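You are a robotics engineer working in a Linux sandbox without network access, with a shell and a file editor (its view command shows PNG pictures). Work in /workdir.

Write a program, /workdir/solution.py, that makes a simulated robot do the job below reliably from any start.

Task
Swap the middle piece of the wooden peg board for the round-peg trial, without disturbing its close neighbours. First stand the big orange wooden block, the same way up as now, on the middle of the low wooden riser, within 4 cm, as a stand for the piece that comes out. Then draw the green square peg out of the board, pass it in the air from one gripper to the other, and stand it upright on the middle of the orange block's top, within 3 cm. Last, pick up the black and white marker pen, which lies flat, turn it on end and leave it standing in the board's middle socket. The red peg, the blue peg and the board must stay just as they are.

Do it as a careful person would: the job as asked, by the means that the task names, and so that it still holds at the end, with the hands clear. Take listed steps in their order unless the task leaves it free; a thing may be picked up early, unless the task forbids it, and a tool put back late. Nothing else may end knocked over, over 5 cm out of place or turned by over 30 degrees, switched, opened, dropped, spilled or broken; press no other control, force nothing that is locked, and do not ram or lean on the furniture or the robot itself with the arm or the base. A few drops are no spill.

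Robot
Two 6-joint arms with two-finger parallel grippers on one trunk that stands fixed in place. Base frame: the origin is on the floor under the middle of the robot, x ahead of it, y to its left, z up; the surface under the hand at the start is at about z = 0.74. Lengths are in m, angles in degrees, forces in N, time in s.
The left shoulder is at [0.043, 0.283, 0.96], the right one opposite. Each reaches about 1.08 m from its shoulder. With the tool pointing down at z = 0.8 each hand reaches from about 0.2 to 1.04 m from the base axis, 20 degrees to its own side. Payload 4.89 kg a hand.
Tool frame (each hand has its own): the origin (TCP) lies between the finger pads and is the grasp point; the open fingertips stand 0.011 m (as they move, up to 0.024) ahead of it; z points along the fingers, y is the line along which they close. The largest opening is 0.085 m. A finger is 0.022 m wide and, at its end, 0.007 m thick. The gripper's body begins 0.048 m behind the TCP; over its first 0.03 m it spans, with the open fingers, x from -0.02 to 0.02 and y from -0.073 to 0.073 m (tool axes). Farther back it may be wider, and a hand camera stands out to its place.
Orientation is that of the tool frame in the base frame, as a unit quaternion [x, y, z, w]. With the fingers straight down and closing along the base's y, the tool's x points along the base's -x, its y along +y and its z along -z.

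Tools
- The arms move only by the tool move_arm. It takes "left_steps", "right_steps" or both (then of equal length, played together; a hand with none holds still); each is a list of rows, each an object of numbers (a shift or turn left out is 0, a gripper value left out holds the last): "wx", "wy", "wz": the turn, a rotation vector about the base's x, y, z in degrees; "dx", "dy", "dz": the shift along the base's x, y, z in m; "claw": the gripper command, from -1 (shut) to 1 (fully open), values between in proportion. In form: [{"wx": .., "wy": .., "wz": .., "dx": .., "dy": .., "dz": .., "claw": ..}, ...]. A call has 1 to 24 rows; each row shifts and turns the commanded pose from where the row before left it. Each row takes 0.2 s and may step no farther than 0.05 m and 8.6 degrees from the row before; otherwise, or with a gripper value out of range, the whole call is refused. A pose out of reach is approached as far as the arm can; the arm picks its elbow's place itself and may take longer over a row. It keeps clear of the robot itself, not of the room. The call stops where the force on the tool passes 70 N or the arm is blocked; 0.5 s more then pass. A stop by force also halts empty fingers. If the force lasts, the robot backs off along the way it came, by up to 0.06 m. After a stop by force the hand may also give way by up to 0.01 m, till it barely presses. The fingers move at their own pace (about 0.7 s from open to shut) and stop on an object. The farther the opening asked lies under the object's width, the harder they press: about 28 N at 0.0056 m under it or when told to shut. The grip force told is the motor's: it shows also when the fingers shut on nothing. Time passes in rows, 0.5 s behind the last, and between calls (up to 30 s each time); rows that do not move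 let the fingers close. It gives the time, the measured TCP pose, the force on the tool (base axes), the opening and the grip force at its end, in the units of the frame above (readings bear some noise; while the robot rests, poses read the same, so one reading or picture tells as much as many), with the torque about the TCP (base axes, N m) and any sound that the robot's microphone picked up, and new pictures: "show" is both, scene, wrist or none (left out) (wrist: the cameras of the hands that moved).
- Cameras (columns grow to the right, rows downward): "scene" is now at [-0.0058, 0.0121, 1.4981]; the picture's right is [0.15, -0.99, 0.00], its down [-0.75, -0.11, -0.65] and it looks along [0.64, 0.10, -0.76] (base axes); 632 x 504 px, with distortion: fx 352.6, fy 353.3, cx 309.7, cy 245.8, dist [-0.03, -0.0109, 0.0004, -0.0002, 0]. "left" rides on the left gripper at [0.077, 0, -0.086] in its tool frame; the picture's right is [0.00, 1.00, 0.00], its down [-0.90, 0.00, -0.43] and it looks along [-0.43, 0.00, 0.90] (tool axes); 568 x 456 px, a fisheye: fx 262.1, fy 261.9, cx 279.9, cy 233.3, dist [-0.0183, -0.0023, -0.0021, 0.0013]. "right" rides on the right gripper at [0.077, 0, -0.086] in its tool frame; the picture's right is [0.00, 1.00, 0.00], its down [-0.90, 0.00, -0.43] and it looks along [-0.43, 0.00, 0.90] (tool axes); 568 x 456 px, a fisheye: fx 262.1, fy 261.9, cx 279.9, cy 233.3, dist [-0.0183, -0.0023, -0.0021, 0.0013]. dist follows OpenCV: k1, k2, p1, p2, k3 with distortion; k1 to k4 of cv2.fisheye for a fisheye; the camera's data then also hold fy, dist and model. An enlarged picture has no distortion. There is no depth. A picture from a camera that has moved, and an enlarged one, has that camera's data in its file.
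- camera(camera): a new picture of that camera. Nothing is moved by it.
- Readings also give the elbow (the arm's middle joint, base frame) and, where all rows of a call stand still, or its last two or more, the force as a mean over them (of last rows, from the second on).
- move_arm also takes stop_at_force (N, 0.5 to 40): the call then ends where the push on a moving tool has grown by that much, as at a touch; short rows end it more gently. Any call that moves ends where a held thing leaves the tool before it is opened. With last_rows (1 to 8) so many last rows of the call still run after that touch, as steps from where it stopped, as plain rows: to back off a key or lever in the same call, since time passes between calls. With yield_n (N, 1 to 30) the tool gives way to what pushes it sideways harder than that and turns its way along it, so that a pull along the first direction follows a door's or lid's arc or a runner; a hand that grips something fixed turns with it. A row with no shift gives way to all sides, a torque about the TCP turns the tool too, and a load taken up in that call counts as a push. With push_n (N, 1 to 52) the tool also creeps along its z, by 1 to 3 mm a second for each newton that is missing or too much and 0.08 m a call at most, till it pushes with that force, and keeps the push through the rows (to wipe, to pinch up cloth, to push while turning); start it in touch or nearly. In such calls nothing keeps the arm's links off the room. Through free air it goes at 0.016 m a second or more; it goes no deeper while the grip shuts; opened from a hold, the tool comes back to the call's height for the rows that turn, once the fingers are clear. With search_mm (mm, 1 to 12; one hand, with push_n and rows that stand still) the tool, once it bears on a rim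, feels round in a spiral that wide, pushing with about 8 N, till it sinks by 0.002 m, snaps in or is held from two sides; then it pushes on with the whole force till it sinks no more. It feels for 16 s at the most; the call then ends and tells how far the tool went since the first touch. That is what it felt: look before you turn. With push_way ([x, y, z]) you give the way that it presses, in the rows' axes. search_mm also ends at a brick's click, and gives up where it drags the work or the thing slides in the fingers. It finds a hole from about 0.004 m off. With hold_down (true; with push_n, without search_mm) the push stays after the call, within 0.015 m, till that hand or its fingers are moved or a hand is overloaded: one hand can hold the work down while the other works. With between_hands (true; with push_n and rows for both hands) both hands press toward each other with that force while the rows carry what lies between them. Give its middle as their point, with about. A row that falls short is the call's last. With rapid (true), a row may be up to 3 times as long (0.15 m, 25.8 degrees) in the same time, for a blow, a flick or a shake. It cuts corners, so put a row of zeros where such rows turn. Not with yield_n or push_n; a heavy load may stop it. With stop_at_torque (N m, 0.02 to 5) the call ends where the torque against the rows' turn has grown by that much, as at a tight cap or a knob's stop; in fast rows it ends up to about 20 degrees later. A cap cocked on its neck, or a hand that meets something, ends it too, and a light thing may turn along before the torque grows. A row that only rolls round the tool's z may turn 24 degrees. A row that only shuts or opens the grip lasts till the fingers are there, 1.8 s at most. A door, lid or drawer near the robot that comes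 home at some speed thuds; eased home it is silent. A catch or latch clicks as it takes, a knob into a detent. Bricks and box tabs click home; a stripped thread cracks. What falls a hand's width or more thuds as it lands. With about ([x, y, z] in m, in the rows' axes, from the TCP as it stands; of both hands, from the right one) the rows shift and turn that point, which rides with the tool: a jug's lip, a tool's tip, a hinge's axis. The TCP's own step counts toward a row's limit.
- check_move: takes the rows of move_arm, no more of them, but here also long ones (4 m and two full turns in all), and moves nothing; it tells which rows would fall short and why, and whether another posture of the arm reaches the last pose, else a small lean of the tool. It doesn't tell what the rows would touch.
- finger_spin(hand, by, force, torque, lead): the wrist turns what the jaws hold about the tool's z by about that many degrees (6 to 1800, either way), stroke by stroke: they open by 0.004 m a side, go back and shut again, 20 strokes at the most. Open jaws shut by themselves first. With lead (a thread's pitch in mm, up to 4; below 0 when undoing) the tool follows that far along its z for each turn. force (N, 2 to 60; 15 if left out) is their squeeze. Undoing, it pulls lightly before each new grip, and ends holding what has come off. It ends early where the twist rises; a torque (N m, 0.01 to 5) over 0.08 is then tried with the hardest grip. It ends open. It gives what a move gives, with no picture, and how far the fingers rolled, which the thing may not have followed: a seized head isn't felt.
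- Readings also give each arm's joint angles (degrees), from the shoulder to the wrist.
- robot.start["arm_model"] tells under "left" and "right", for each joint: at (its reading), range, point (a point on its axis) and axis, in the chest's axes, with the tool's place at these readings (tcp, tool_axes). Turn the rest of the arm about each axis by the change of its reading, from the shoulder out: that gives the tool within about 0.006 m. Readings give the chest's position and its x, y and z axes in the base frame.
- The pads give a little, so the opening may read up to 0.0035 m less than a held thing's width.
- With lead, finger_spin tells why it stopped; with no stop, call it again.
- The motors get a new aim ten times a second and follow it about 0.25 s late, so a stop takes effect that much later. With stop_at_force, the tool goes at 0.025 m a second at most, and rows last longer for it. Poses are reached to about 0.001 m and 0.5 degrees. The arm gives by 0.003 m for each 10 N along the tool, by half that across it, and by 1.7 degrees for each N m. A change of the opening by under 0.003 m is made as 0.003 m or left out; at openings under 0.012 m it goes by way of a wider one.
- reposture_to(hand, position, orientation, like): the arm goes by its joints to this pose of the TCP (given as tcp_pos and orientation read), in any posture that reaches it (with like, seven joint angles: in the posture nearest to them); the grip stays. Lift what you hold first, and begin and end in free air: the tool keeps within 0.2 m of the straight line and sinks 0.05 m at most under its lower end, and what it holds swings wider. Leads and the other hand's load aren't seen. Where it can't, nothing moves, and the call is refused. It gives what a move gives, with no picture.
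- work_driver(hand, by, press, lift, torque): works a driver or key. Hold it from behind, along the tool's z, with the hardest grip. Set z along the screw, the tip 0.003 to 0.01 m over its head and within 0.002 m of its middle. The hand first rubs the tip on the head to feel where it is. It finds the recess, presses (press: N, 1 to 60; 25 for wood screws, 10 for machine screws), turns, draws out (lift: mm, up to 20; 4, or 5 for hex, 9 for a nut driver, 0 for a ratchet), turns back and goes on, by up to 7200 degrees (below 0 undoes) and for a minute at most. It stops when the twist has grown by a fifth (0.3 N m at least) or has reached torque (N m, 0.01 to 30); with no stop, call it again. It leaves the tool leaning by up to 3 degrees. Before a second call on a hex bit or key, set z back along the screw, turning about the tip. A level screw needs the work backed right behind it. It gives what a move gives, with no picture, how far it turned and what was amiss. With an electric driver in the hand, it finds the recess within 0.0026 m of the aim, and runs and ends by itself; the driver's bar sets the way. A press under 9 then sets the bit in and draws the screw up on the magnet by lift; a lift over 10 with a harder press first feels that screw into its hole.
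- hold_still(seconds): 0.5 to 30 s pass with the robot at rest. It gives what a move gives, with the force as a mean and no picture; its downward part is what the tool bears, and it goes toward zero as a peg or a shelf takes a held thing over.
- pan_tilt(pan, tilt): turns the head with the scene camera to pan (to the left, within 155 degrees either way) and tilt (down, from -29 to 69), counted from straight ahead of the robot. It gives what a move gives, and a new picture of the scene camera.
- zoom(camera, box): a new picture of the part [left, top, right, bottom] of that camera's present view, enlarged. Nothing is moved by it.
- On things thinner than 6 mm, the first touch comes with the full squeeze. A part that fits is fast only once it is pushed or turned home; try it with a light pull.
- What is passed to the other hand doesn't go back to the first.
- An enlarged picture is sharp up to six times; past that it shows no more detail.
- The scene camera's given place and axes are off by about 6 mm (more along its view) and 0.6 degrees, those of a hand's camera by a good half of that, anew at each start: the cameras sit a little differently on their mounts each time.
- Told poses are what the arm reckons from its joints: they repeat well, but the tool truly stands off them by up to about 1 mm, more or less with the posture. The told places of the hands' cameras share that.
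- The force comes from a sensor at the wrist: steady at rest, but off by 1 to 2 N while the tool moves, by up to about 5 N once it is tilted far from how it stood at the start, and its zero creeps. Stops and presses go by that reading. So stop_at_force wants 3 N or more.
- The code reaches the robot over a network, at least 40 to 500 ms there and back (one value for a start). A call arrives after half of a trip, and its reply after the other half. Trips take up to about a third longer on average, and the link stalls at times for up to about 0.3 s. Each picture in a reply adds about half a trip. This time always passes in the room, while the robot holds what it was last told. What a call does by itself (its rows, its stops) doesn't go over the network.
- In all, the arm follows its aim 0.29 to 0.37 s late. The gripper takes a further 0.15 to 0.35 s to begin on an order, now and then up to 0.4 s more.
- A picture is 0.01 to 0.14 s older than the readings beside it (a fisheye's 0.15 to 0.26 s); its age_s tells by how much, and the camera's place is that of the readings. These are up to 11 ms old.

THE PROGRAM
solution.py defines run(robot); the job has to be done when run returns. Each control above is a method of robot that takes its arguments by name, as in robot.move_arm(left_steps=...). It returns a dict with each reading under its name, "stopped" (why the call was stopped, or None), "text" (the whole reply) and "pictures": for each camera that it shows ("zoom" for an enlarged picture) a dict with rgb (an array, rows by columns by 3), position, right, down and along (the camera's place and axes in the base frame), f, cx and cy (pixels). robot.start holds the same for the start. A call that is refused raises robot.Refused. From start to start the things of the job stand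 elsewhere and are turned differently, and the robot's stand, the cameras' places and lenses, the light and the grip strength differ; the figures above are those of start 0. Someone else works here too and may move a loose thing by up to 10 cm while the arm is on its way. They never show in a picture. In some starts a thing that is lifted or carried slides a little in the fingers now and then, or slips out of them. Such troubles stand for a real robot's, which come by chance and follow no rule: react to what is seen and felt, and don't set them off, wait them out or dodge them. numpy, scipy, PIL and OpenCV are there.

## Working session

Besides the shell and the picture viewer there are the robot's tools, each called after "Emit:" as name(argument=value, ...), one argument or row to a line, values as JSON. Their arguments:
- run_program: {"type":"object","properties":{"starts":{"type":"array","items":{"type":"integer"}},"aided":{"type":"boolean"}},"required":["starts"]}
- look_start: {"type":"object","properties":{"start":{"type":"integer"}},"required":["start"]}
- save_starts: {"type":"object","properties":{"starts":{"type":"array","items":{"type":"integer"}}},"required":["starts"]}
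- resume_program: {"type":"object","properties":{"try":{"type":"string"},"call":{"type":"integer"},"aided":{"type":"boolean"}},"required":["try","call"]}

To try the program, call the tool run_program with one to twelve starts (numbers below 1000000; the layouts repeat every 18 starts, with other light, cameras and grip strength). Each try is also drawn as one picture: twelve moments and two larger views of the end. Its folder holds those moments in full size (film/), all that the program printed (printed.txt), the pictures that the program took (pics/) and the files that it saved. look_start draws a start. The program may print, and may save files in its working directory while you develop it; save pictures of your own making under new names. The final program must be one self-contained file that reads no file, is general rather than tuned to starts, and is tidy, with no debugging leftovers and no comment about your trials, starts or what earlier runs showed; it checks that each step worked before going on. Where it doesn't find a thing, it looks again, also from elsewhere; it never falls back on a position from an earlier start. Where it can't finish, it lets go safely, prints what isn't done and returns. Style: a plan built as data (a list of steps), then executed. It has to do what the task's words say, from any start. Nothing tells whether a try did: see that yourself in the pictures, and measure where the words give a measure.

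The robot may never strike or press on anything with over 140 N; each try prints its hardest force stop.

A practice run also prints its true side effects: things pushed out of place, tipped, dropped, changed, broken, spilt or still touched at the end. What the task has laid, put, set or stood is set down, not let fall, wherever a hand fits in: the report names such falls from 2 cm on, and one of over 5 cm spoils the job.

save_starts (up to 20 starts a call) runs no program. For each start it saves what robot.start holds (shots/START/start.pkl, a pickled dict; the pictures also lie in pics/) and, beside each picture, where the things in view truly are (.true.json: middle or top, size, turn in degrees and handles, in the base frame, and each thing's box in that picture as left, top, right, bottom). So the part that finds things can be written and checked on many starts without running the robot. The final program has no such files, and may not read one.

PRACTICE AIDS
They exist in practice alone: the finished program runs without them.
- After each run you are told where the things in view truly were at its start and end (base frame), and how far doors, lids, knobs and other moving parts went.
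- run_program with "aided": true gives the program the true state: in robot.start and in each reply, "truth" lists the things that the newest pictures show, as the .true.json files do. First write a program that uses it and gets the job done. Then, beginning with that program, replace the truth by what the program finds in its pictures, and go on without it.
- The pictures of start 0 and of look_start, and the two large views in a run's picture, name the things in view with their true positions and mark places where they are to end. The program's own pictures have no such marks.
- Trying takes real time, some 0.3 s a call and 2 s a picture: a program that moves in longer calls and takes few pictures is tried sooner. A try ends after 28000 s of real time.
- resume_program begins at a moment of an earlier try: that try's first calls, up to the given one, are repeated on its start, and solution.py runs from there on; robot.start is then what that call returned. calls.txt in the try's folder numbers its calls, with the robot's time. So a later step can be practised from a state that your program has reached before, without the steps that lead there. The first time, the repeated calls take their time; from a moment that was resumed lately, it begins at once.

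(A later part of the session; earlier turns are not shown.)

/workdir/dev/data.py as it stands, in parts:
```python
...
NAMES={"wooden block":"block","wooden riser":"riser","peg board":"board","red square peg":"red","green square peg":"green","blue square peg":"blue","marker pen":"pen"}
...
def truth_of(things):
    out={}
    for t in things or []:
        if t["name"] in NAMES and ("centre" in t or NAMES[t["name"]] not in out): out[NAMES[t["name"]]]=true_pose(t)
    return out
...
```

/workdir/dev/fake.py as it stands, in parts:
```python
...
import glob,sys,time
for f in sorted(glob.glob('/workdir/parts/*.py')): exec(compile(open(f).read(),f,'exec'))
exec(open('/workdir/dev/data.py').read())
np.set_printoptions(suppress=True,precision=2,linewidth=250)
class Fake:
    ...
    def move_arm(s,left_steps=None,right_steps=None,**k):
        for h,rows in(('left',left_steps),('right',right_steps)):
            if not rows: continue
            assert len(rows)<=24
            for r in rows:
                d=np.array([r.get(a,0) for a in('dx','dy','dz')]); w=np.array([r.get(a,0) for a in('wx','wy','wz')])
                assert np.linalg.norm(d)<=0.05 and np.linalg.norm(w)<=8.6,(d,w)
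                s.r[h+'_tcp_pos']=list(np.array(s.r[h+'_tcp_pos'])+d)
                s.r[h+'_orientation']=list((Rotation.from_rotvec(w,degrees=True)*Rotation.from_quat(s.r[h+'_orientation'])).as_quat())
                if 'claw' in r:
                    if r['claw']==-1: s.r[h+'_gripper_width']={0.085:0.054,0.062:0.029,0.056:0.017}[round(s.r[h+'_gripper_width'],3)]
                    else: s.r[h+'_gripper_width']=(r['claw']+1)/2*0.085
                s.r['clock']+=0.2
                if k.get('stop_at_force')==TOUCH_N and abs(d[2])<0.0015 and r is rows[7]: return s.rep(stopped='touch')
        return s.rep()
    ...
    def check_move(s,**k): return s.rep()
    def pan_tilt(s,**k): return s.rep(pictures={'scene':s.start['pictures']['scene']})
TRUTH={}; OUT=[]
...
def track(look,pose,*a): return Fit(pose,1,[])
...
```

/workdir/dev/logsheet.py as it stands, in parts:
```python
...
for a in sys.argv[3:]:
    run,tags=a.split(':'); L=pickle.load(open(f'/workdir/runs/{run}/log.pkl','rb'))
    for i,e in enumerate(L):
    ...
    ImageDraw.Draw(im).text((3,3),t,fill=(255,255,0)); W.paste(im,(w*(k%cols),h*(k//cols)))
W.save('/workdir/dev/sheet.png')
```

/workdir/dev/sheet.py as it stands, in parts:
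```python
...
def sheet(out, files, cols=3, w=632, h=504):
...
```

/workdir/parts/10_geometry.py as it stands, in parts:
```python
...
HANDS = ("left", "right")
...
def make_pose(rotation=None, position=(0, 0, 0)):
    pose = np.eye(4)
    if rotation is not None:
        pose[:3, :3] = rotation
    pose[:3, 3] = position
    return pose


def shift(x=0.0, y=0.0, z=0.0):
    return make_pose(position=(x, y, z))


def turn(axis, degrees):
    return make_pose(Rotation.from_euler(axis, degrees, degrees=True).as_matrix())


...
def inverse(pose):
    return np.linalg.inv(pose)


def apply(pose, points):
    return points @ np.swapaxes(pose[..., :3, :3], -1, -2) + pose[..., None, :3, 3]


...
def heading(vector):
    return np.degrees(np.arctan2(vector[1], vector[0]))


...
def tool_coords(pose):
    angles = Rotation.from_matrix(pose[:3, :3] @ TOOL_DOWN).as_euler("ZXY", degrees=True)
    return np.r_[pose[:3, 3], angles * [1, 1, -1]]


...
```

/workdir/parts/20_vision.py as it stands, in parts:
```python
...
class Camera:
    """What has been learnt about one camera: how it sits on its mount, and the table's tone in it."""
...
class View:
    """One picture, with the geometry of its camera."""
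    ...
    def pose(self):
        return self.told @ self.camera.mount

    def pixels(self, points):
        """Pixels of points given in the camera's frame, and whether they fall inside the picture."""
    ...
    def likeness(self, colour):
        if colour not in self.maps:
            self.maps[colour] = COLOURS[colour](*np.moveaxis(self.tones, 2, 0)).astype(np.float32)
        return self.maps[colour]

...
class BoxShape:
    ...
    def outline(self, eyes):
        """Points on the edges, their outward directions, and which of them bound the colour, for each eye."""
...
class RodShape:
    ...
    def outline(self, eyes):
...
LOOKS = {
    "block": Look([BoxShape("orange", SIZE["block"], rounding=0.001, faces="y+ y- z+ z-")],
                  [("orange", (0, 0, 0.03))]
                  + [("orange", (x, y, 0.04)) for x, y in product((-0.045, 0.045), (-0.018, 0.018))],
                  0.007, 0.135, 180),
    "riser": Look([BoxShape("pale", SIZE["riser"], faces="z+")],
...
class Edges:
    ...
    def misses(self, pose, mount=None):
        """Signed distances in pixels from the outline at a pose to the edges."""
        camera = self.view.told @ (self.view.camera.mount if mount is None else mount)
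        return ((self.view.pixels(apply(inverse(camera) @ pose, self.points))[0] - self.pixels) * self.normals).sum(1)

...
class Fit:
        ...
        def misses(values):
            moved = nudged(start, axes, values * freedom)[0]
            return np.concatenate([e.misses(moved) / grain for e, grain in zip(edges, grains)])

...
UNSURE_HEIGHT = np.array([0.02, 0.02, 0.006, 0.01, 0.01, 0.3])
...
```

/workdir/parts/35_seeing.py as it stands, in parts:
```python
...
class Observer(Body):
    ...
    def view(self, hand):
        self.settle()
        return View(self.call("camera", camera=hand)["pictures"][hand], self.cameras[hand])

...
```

```bash
cd /workdir && for s in 4 8; do echo "=== $s"; grep -v '^\s*$' runs/007_start$s/printed.txt | cut -c1-170; done
```

```text
=== 4
  11.0 spot board True err [ 1.7  4.7 -1.3] true tilt 0 m 1.00
  14.8 spot riser True err [2.9 5.5 0.4] true tilt 0 m 1.00
  16.8 spot block True err [ 4.9  3.3 -6.6] true tilt 0 m 1.00
  96.2 spot riser True err [ 5.  -1.5  0.8] true tilt 0 m 0.84/0.97/1.00
  96.2 spot pen True err [ 2.2 -0.3 -0. ] true tilt 0 m 0.84
 103.1 spot block True err [1.5 0.7 0.3] true tilt 0 m 1.00
 103.1 choose_grip block right [  0.303  -0.087   0.814  47.764  -0.045 -18.007]
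 113.2 spot block True err [1.5 0.1 0.3] true tilt 0 m 1.00
 118.4 still_there block True m 0.81
 125.8 grasp right block True 0.0551
 129.8 check_grip right block slid 1.0 lean 0.6 err [ 0.7  0.9 -0.3] true tilt 0 m 0.60
 129.8 choose_place block [  0.901  -0.164   0.889 130.09    0.374 -18.627]
 137.4 check_grip right block slid 0.6 lean 0.5 err [ 0.6 -0.8 -0.1] true tilt 0 m 0.73
 149.5 check_grip right block slid 3.7 lean 1.2 err [ 3.6 -2.3  1.7] true tilt 1 m 0.53
 155.6 check_grip right block slid 0.6 lean 0.1 err [ 3.4 -1.9  1.3] true tilt 1 m 0.59
 165.4   stopped: put stopped in row 11 (right hand): the force on the tool changed by as much as was asked; the
 173.6 spot block True err [ 0.4 -0.2  0.2] true tilt 0 m 1.00
 184.7 spot green True err [1.8 0.1 0.5] true tilt 0 m 0.75/0.75/1.00
 184.7 choose_grip green right [  0.582  -0.025   0.833 -92.309  -0.    -11.984]
 195.1 spot green True err [ 0.7 -0.9  0.3] true tilt 0 m 0.35/0.30/0.61
 200.4 still_there green True m 0.68
 208.1 grasp right green True 0.0299
 212.8 check_grip right green slid 1.1 lean 0.5 err [ 1.3 -1.   1.1] true tilt 0 m 0.77
 212.8 choose_meeting right [  0.4    -0.16    0.892 -78.877   0.033 -12.347]
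 221.9 check_grip right green slid 1.6 lean 1.1 err [ 1.3 -1.2  0.3] true tilt 1 m 0.79
 233.6 check_grip right green slid 0.7 lean 1.2 err [ 1.3 -1.   0.8] true tilt 1 m 0.78
 246.1 grasp left green True 0.0299
 257.1 check_grip left green slid 0.7 lean 0.6 err [ 0.6 -0.4  0.8] true tilt 0 m 0.64
 257.1 choose_place green [  0.892  -0.156   0.937 -48.976  -0.981  63.498]
 267.7 check_grip left green slid 2.5 lean 0.7 err [ 2.5 -1.6  1.3] true tilt 1 m 0.67
 277.3   stopped: put stopped in row 10 (left hand): the force on the tool changed by as much as was asked; the 
 285.5 spot green True err [0.2 0.2 1.4] true tilt 0 m 1.00/0.60
 296.6 spot pen True err [ 2.1 -0.3 -0. ] true tilt 0 m 0.83
 296.6 choose_grip pen left [  0.294   0.233   0.767  25.036   0.    -45.   ]
 309.6 spot pen True err [ 3.7 -1.1 -0.2] true tilt 0 m 0.73
 314.8 still_there pen True m 0.70
 321.8 grasp left pen True 0.0168
 325.8 check_grip left pen slid 2.2 lean 90.2 err [ 3.1 -0.9 -2.2] true tilt 0 m 0.61
 325.8 choose_place pen [  0.581  -0.006   0.833 -89.98   -0.312  44.985]
 335.0   stopped: put/carry stopped in row 8 (left hand): the held thing left the tool; the commanded pose is now the 
 335.0   TRUE SLIDE pen in left [-2.  2. 23.] -> [  9. -19. 127.] tilt 0 z 0.749 put/carry
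stand the pen in the middle socket: the pen slipped out of the left hand
 347.4 spot pen True err [ 1.1 -0.1 -0. ] true tilt 0 m 0.85
 347.4 choose_grip pen right [  0.479  -0.036   0.767 130.72    0.    -45.   ]
 364.5 spot pen True err [-0.5 -0.4  0.3] true tilt 0 m 0.77
 369.5 still_there pen True m 0.73
 377.0 grasp right pen True 0.0168
 381.0 check_grip right pen slid 2.5 lean 88.2 err [-0.3  0.1  2.1] true tilt 1 m 0.30
 381.0 choose_place pen [ 0.581 -0.04   0.832 90.378 -0.002 43.111]
 390.5 check_grip right pen slid 3.6 lean 1.5 err [-0.8 -0.8  0.6] true tilt 88 m 0.66
 401.3   stopped: put stopped in row 11 (right hand): the force on the tool changed by as much as was asked; the
       in socket [ 0.582  -0.0254  0.8198] lean 0.2 m 0.55
 419.2 spot block True err [ 5.3 -2.6  0.6] true tilt 0 m 0.75
 419.2 spot green True err [ 5.3 -2.1  0.4] true tilt 0 m 1.00/0.43
       in socket [ 0.5853 -0.0256  0.8188] lean 4.8 m 0.70
The job is done.
..........
=== 8
  10.3 spot board True err [11.7 11.9 -2. ] true tilt 0 m 1.00
  14.0 spot riser True  m 1.00
  15.9 spot block True err [10.4  8.7 -2. ] true tilt 0 m 1.00
  92.1 spot riser True err [-0.7  5.5  0.3] true tilt 0 m 0.80/0.78/1.00
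  92.1 spot pen True err [1.8 3.8 0. ] true tilt 0 m 0.97
  99.5 spot block True err [3.6 2.7 0.4] true tilt 0 m 1.00
  99.5 choose_grip block left [  0.443   0.296   0.824  13.749   0.04  -36.015]
 107.8 spot block True err [1.2 0.8 0.4] true tilt 0 m 0.88
 112.9 still_there block True m 0.75
 120.4 grasp left block True 0.0552
 124.3 check_grip left block slid 0.7 lean 1.9 err [0.4 0.8 0.4] true tilt 0 m 0.49
 124.3 choose_place block [  0.996   0.106   0.897 139.28    0.062 -34.18 ]
 133.3 check_grip left block slid 1.8 lean 1.9 err [2.  1.2 0.7] true tilt 1 m 0.70
 138.3   stopped: put/carry stopped in row 7 (left hand): the held thing left the tool; the commanded pose is now the 
 138.3   TRUE SLIDE block in left [-21.  -0.  31.] -> [-63.  72.  94.] tilt 0 z 0.786 put/carry
stand the block on the middle of the riser: the block slipped out of the left hand
 150.4 spot block True err [4.8 2.5 0.3] true tilt 0 m 0.98
 150.4 choose_grip block left [ 0.674  0.03   0.824 98.521 -0.013 36.011]
 161.8 spot block True err [ 0.5 -0.1  0.8] true tilt 0 m 0.98
 167.3 spot block True err [0.5 0.3 0.6] true tilt 0 m 0.97
 170.8   TRUE MOVE block [0.669 0.027 0.786] -> [0.59  0.045 0.786] tilt 0 pick/aim
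 172.2 still_there block False m 0.10
 178.1 spot block True err [-0.3  0.1  0.9] true tilt 0 m 0.93
 178.1 choose_grip block left [  0.59    0.045   0.829 -81.001  -0.033 -44.061]
 193.5 spot block True err [ 0.1 -1.2  0.3] true tilt 0 m 0.75
 198.3 still_there block True m 0.69
 205.9 grasp left block True 0.0552
 209.8 check_grip left block slid 2.3 lean 1.8 err [0.9 0.9 1.1] true tilt 0 m 0.54
 209.8 choose_place block [  0.994   0.109   0.9   119.647  -1.532 -44.576]
 219.4 check_grip left block slid 3.4 lean 0.8 err [ 1.6  1.9 -0.1] true tilt 1 m 0.68
 226.8   TRUE SLIDE block in left [-28.   1.  31.] -> [-30.   0.  37.] tilt 4 z 0.883 put/carry
 228.3 check_grip left block slid 6.9 lean 3.4 err [-0.6  3.1 -1.6] true tilt 4 m 0.71
 234.6 check_grip left block slid 0.5 lean 0.9 err [ 0.2  3.4 -1. ] true tilt 1 m 0.70
 243.8   stopped: put stopped in row 11 (left hand): the force on the tool changed by as much as was asked; the 
 251.9 spot block True err [-0.6  3.4  0. ] true tilt 0 m 0.75
 262.2 spot green True err [0.4 2.7 1.3] true tilt 0 m 0.73/0.83/1.00
 262.2 choose_grip green right [  0.68    0.243   0.834 -83.41   -0.001 -22.007]
 275.6 spot green True err [ 3.  -1.5  1.3] true tilt 0 m 0.43/0.35/0.74
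 281.5 spot green True err [ 2.9 -2.   1.2] true tilt 0 m 0.42/0.33/0.81
 286.6 still_there green True m 0.67
 293.4 grasp right green True 0.0301
 297.9 check_grip right green slid 6.5 lean 11.9 err [ 1.6 -9.3  7.6] true tilt 0 m 0.51
 297.9 choose_meeting right [  0.559  -0.001   0.888  -0.279   0.375 -33.614]
 307.4 check_grip right green slid 6.6 lean 0.7 err [ 7.1  1.1 -0.2] true tilt 12 m 0.85
 318.1 check_grip right green slid 3.9 lean 11.8 err [ 2.5  1.4 -0.3] true tilt 12 m 0.90
 328.8 grasp left green True 0.0301
 339.8 check_grip left green slid 1.9 lean 16.4 err [ 1.3  0.7 -0.5] true tilt 12 m 0.45
 339.8 choose_place green [  0.988   0.112   0.936 -39.67   -0.342  69.807]
 349.4 check_grip left green slid 3.9 lean 6.8 err [-1.8  2.1 -0.8] true tilt 6 m 0.58
 355.4 check_grip left green slid 0.4 lean 1.0 err [-2.2  1.8 -0.6] true tilt 1 m 0.62
 365.3   stopped: put stopped in row 11 (left hand): the force on the tool changed by as much as was asked; the 
 373.4 spot green True err [-1.5  0.9  0. ] true tilt 0 m 1.00/0.61
 383.6 spot pen True err [1.8 3.8 0. ] true tilt 0 m 0.97
 383.6 choose_grip pen left [  0.443   0.611   0.767  90.111   0.    -45.   ]
 397.2 spot pen True err [-1.1  1.7  0.3] true tilt 0 m 0.80
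 402.1 still_there pen True m 0.77
 409.0 grasp left pen True 0.0168
 412.8 check_grip left pen slid 3.9 lean 87.2 err [-1.1  1.7  3.6] true tilt 1 m 0.55
 412.8 choose_place pen [  0.681   0.254   0.833 -89.991   0.838  42.052]
 426.6 check_grip left pen slid 4.3 lean 3.4 err [1.3 0.6 0.6] true tilt 87 m 0.52
 431.7 check_grip left pen slid 0.5 lean 0.5 err [2.  0.3 0.4] true tilt 90 m 0.51
 437.4   stopped: put stopped in row 8 (left hand): the held thing left the tool; the commanded pose is now the 
 437.4   TRUE SLIDE pen in left [-3. -2. 22.] -> [ 1. -1. 65.] tilt 55 z 0.812 put
stand the pen in the middle socket: the pen slipped out of the left hand
 449.4 spot pen True err [ 56.8  26.9 -63. ] true tilt 55 m 0.62
pick up the marker pen: there is no way to take the pen
 456.3 spot pen True err [ 56.3  27.  -63. ] true tilt 55 m 0.62
pick up the marker pen: there is no way to take the pen
 463.6 spot pen True err [ 56.4  27.1 -63. ] true tilt 55 m 0.63
pick up the marker pen: there is no way to take the pen
 470.0 spot pen True err [ 56.4  27.1 -63. ] true tilt 55 m 0.63
pick up the marker pen: there is no way to take the pen
 476.9 spot pen True err [ 56.4  27.2 -63. ] true tilt 55 m 0.61
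pick up the marker pen: there is no way to take the pen
 483.7 spot pen True err [ 56.6  27.  -63. ] true tilt 55 m 0.60
pick up the marker pen: there is no way to take the pen
 490.6 spot pen True err [ 56.3  27.1 -63. ] true tilt 55 m 0.62
pick up the marker pen: there is no way to take the pen
 497.8 spot pen True err [ 56.3  27.1 -63. ] true tilt 55 m 0.60
pick up the marker pen: there is no way to take the pen
Not done: pick up the marker pen; stand the pen in the middle socket; take the hands clear and check the result
..........
```

```bash
cd /workdir && cat > dev/lib.py <<'EOF'
import glob,time,sys,pickle
for f in sorted(glob.glob('/workdir/parts/*.py')): exec(compile(open(f).read(),f,'exec'))
exec(open('/workdir/dev/data.py').read())
from PIL import Image
np.set_printoptions(suppress=True,precision=2,linewidth=200)
def load(run):
    L=pickle.load(open(f'/workdir/runs/{run}/log.pkl','rb')); T={}; R={}
    for e in L:
        T.update(truth_of(e['truth'])); e['T']=dict(T)
        for t in e['truth'] or []:
            if t['name'] in NAMES and 'centre' in t: R[NAMES[t['name']]]=t
        e['R']=dict(R)
        (e['cam'],e['pic']),=e['pictures'].items(); e['clock']=e['reading']['clock']
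    return L
def view_of(e,cams=None):
    n='scene' if e['cam']=='zoom' else e['cam']; mount,wood=(cams or e['cams'])[n]
    return View(dict(e['pic'],rgb=cv2.imdecode(e['pic']['rgb'],1)),Camera(n,mount,wood))
def tcp(e,h): return make_pose(Rotation.from_quat(e['reading'][h+'_orientation']).as_matrix(),e['reading'][h+'_tcp_pos'])
def err(n,P,T):
    if n=='pen': a=heading(P[:3,2])-heading(T[:3,2]); per=360
    else: a=heading(P[:3,0])-heading(T[:3,0]); per=LOOKS[n].symmetry
    return np.r_[(P[:3,3]-T[:3,3])*1000,(a+per/2)%per-per/2]
def draw(view,look,pose,edges=None,scale=1,crop=None,colour=None):
    im=view.lens['rgb'] if colour is None else np.repeat((view.likeness(colour)*255).astype(np.uint8)[...,None],3,2)
    im=cv2.resize(im,None,fx=scale,fy=scale,interpolation=cv2.INTER_CUBIC).copy()
    tc=inverse(view.pose())@pose; allp=[]
    for sh in look.shapes:
        p,o,b=(x[0] for x in sh.outline(inverse(tc)[None,:3,3])); uv,seen=view.pixels(apply(tc,p))
        for u in uv[b&seen]: cv2.circle(im,tuple(((u+.5)*scale).astype(int)),1,(0,255,255),-1); allp.append((u+.5)*scale)
    if edges is not None:
        for u,w in zip(edges.pixels,edges.weights):
            if w>0.3: cv2.circle(im,tuple(((u+.5)*scale).astype(int)),1,(255,0,255),-1)
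    if crop and allp:
        a=np.array(allp); c=(a.min(0)+a.max(0))/2; r=(a.max(0)-a.min(0)).max()*0.65+5
        M=np.array([[crop/2/r,0,crop/2-c[0]*crop/2/r],[0,crop/2/r,crop/2-c[1]*crop/2/r]]); im=cv2.warpAffine(im,M,(crop,crop),flags=cv2.INTER_AREA)
    elif crop: im=cv2.resize(im,(crop,crop),interpolation=cv2.INTER_AREA)
    return im
def tile(ims,cols,name='/workdir/dev/sheet.png'):
    h=max(i.shape[0] for i in ims); w=max(i.shape[1] for i in ims)
    W=np.zeros((h*((len(ims)+cols-1)//cols),w*cols,3),np.uint8)
    for k,i in enumerate(ims): W[h*(k//cols):h*(k//cols)+i.shape[0],w*(k%cols):w*(k%cols)+i.shape[1]]=i
    Image.fromarray(W).save(name)
EOF
cat > dev/t1.py <<'EOF'
exec(open('/workdir/dev/lib.py').read())
L=load('007_start8'); cams=L[-1]['cams']; ims=[]
print({n:((m[:3,3]*1000).round(1),np.degrees(Rotation.from_matrix(m[:3,:3]).as_rotvec()).round(2),w) for n,(m,w) in cams.items()})
for e in L:
    if e['tag']=='survey' and e['cam'] in HANDS:
        v=view_of(e,cams); f=track(LOOKS['board'],e['T']['board'],v,0.002,UNSURE_HEIGHT); print(e['cam'],tool_coords(tcp(e,e['cam'])),err('board',f.pose,e['T']['board']),f.match,np.median(np.abs(f.edges[0].misses(f.pose))))
        if e['cam']=='right': ims.append(draw(v,LOOKS['board'],e['T']['board'],None,2,340))
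    if 275<e['clock']<299 and e['cam']!='scene':
        v=view_of(e,cams); look=LOOKS['green' if e['held'] else 'seated green']
        ims.append(draw(v,look,e['T']['green'],None,2,340))
tile(ims,4)
EOF
python3 dev/t1.py
```

```text
{'scene': (array([ 0.1,  2.1, -3.2]), array([-0.28,  0.29,  0.42]), array([0.23, 0.5 , 4.77], dtype=float32)), 'left': (array([-1.7,  1.7,  2.5]), array([-0.12, -0.04, -0.11]), array([0.28, 0.49, 4.78], dtype=float32)), 'right': (array([ 3.2,  2. , -0.4]), array([ 0.1 , -0.06, -0.19]), array([0.27, 0.54, 4.63], dtype=float32))}
left [ 0.71  0.25  0.94 -0.    0.34 -0.  ] [-0.13  1.02  0.53 -0.05] 0.7926076253255209 0.3042428618609332
left [  0.68   0.27   0.94 120.1    0.02   0.26] [-0.44  1.22  0.39 -0.26] 0.7354644139607748 0.37138877085816124
left [   0.68    0.24    0.94 -149.73    0.22    0.06] [-0.49  0.95  0.33  0.05] 0.7585130267673068 0.25195250543449765
right [ 0.67  0.25  0.94 -0.02 -0.11 20.15] [ 1.57  1.2   2.46 -0.02] 0.7751157548692491 0.2516140809714468
right [ 0.69  0.23  0.94 89.9   0.35 19.7 ] [ 0.58  0.16  2.23 -0.04] 0.7952299572172619 0.2437970701592399
right [   0.62    0.25    0.92 -179.78    0.05  -24.82] [ 1.11 -1.45  2.73  0.02] 0.7716093593173556 0.5545512706149107
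```

View /workdir/dev/sheet.png

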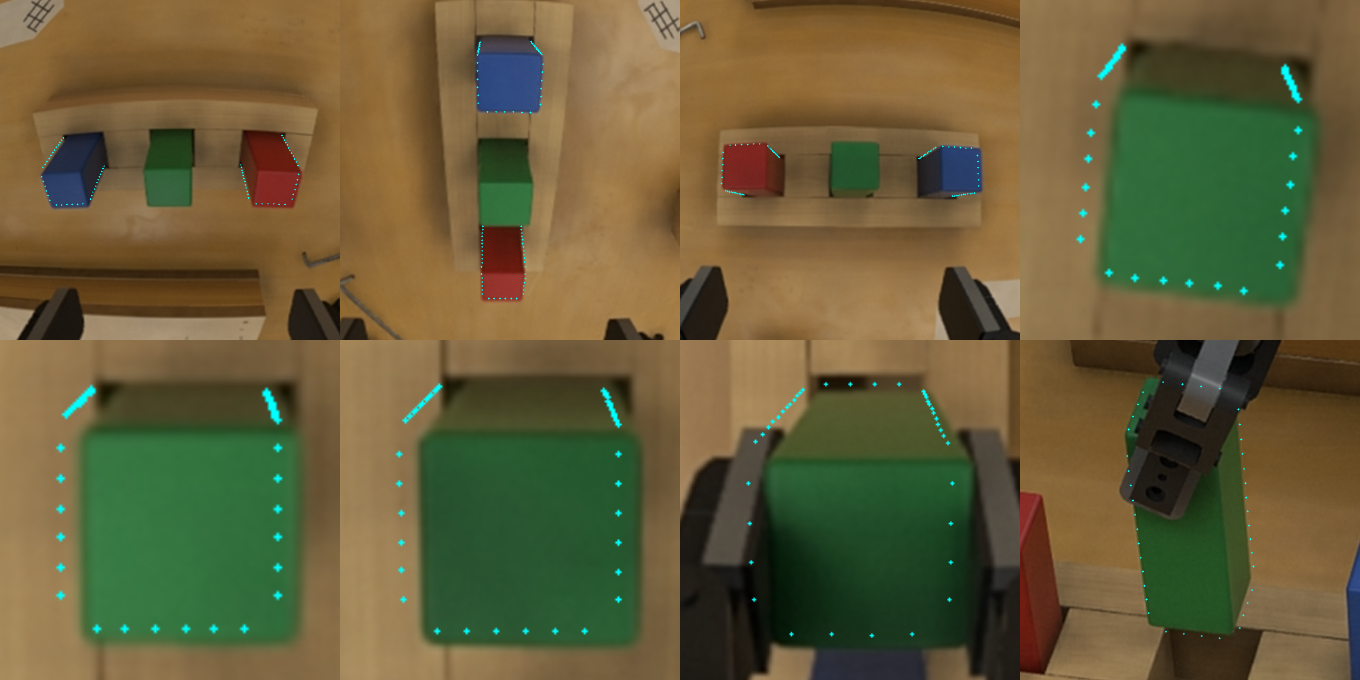

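```bash
cd /workdir && cat > dev/t2.py <<'EOF'
exec(open('/workdir/dev/lib.py').read())
ims=[]
for run in ('007_start1','007_start4','007_start8'):
    L=load(run)
    es=[e for e in L if e['cam']!='scene' and (('pen' in [n for n,_ in e['held'].values()] and 'put' in e['tag']))][-2:]
    for e in es:
        h,(n,ins)=list(e['held'].items())[0]; P=tcp(e,h)@ins; P=shift(*e['R']['pen']['centre'])@turn('x',180*(P[2,2]<0))
        ims.append(draw(view_of(e),LOOKS['pen'],P,None,2,330))
    if run!='007_start8':
        es=[e for e in L if e['cam']!='scene' and not e['held'] and e['tag'] in('put','finish/confirm')]
        for e in (es[-4],es[-1]): ims.append(draw(view_of(e),LOOKS['pen'],shift(*e['R']['pen']['centre'])@turn('x',180*(e['at']['pen'][2,2]<0)),None,2,330))
    else:
        e=L[-1]; ims.append(draw(view_of(e),LOOKS['pen'],shift(*e['R']['pen']['centre']),None,5,330))
        e=[e for e in L if e['tag']=='pick/aim'][-1]; ims.append(draw(view_of(e),LOOKS['pen'],e['T']['pen'],None,2,330))
tile(ims,4)
EOF
python3 dev/t2.py
```

```text
(no output)
```

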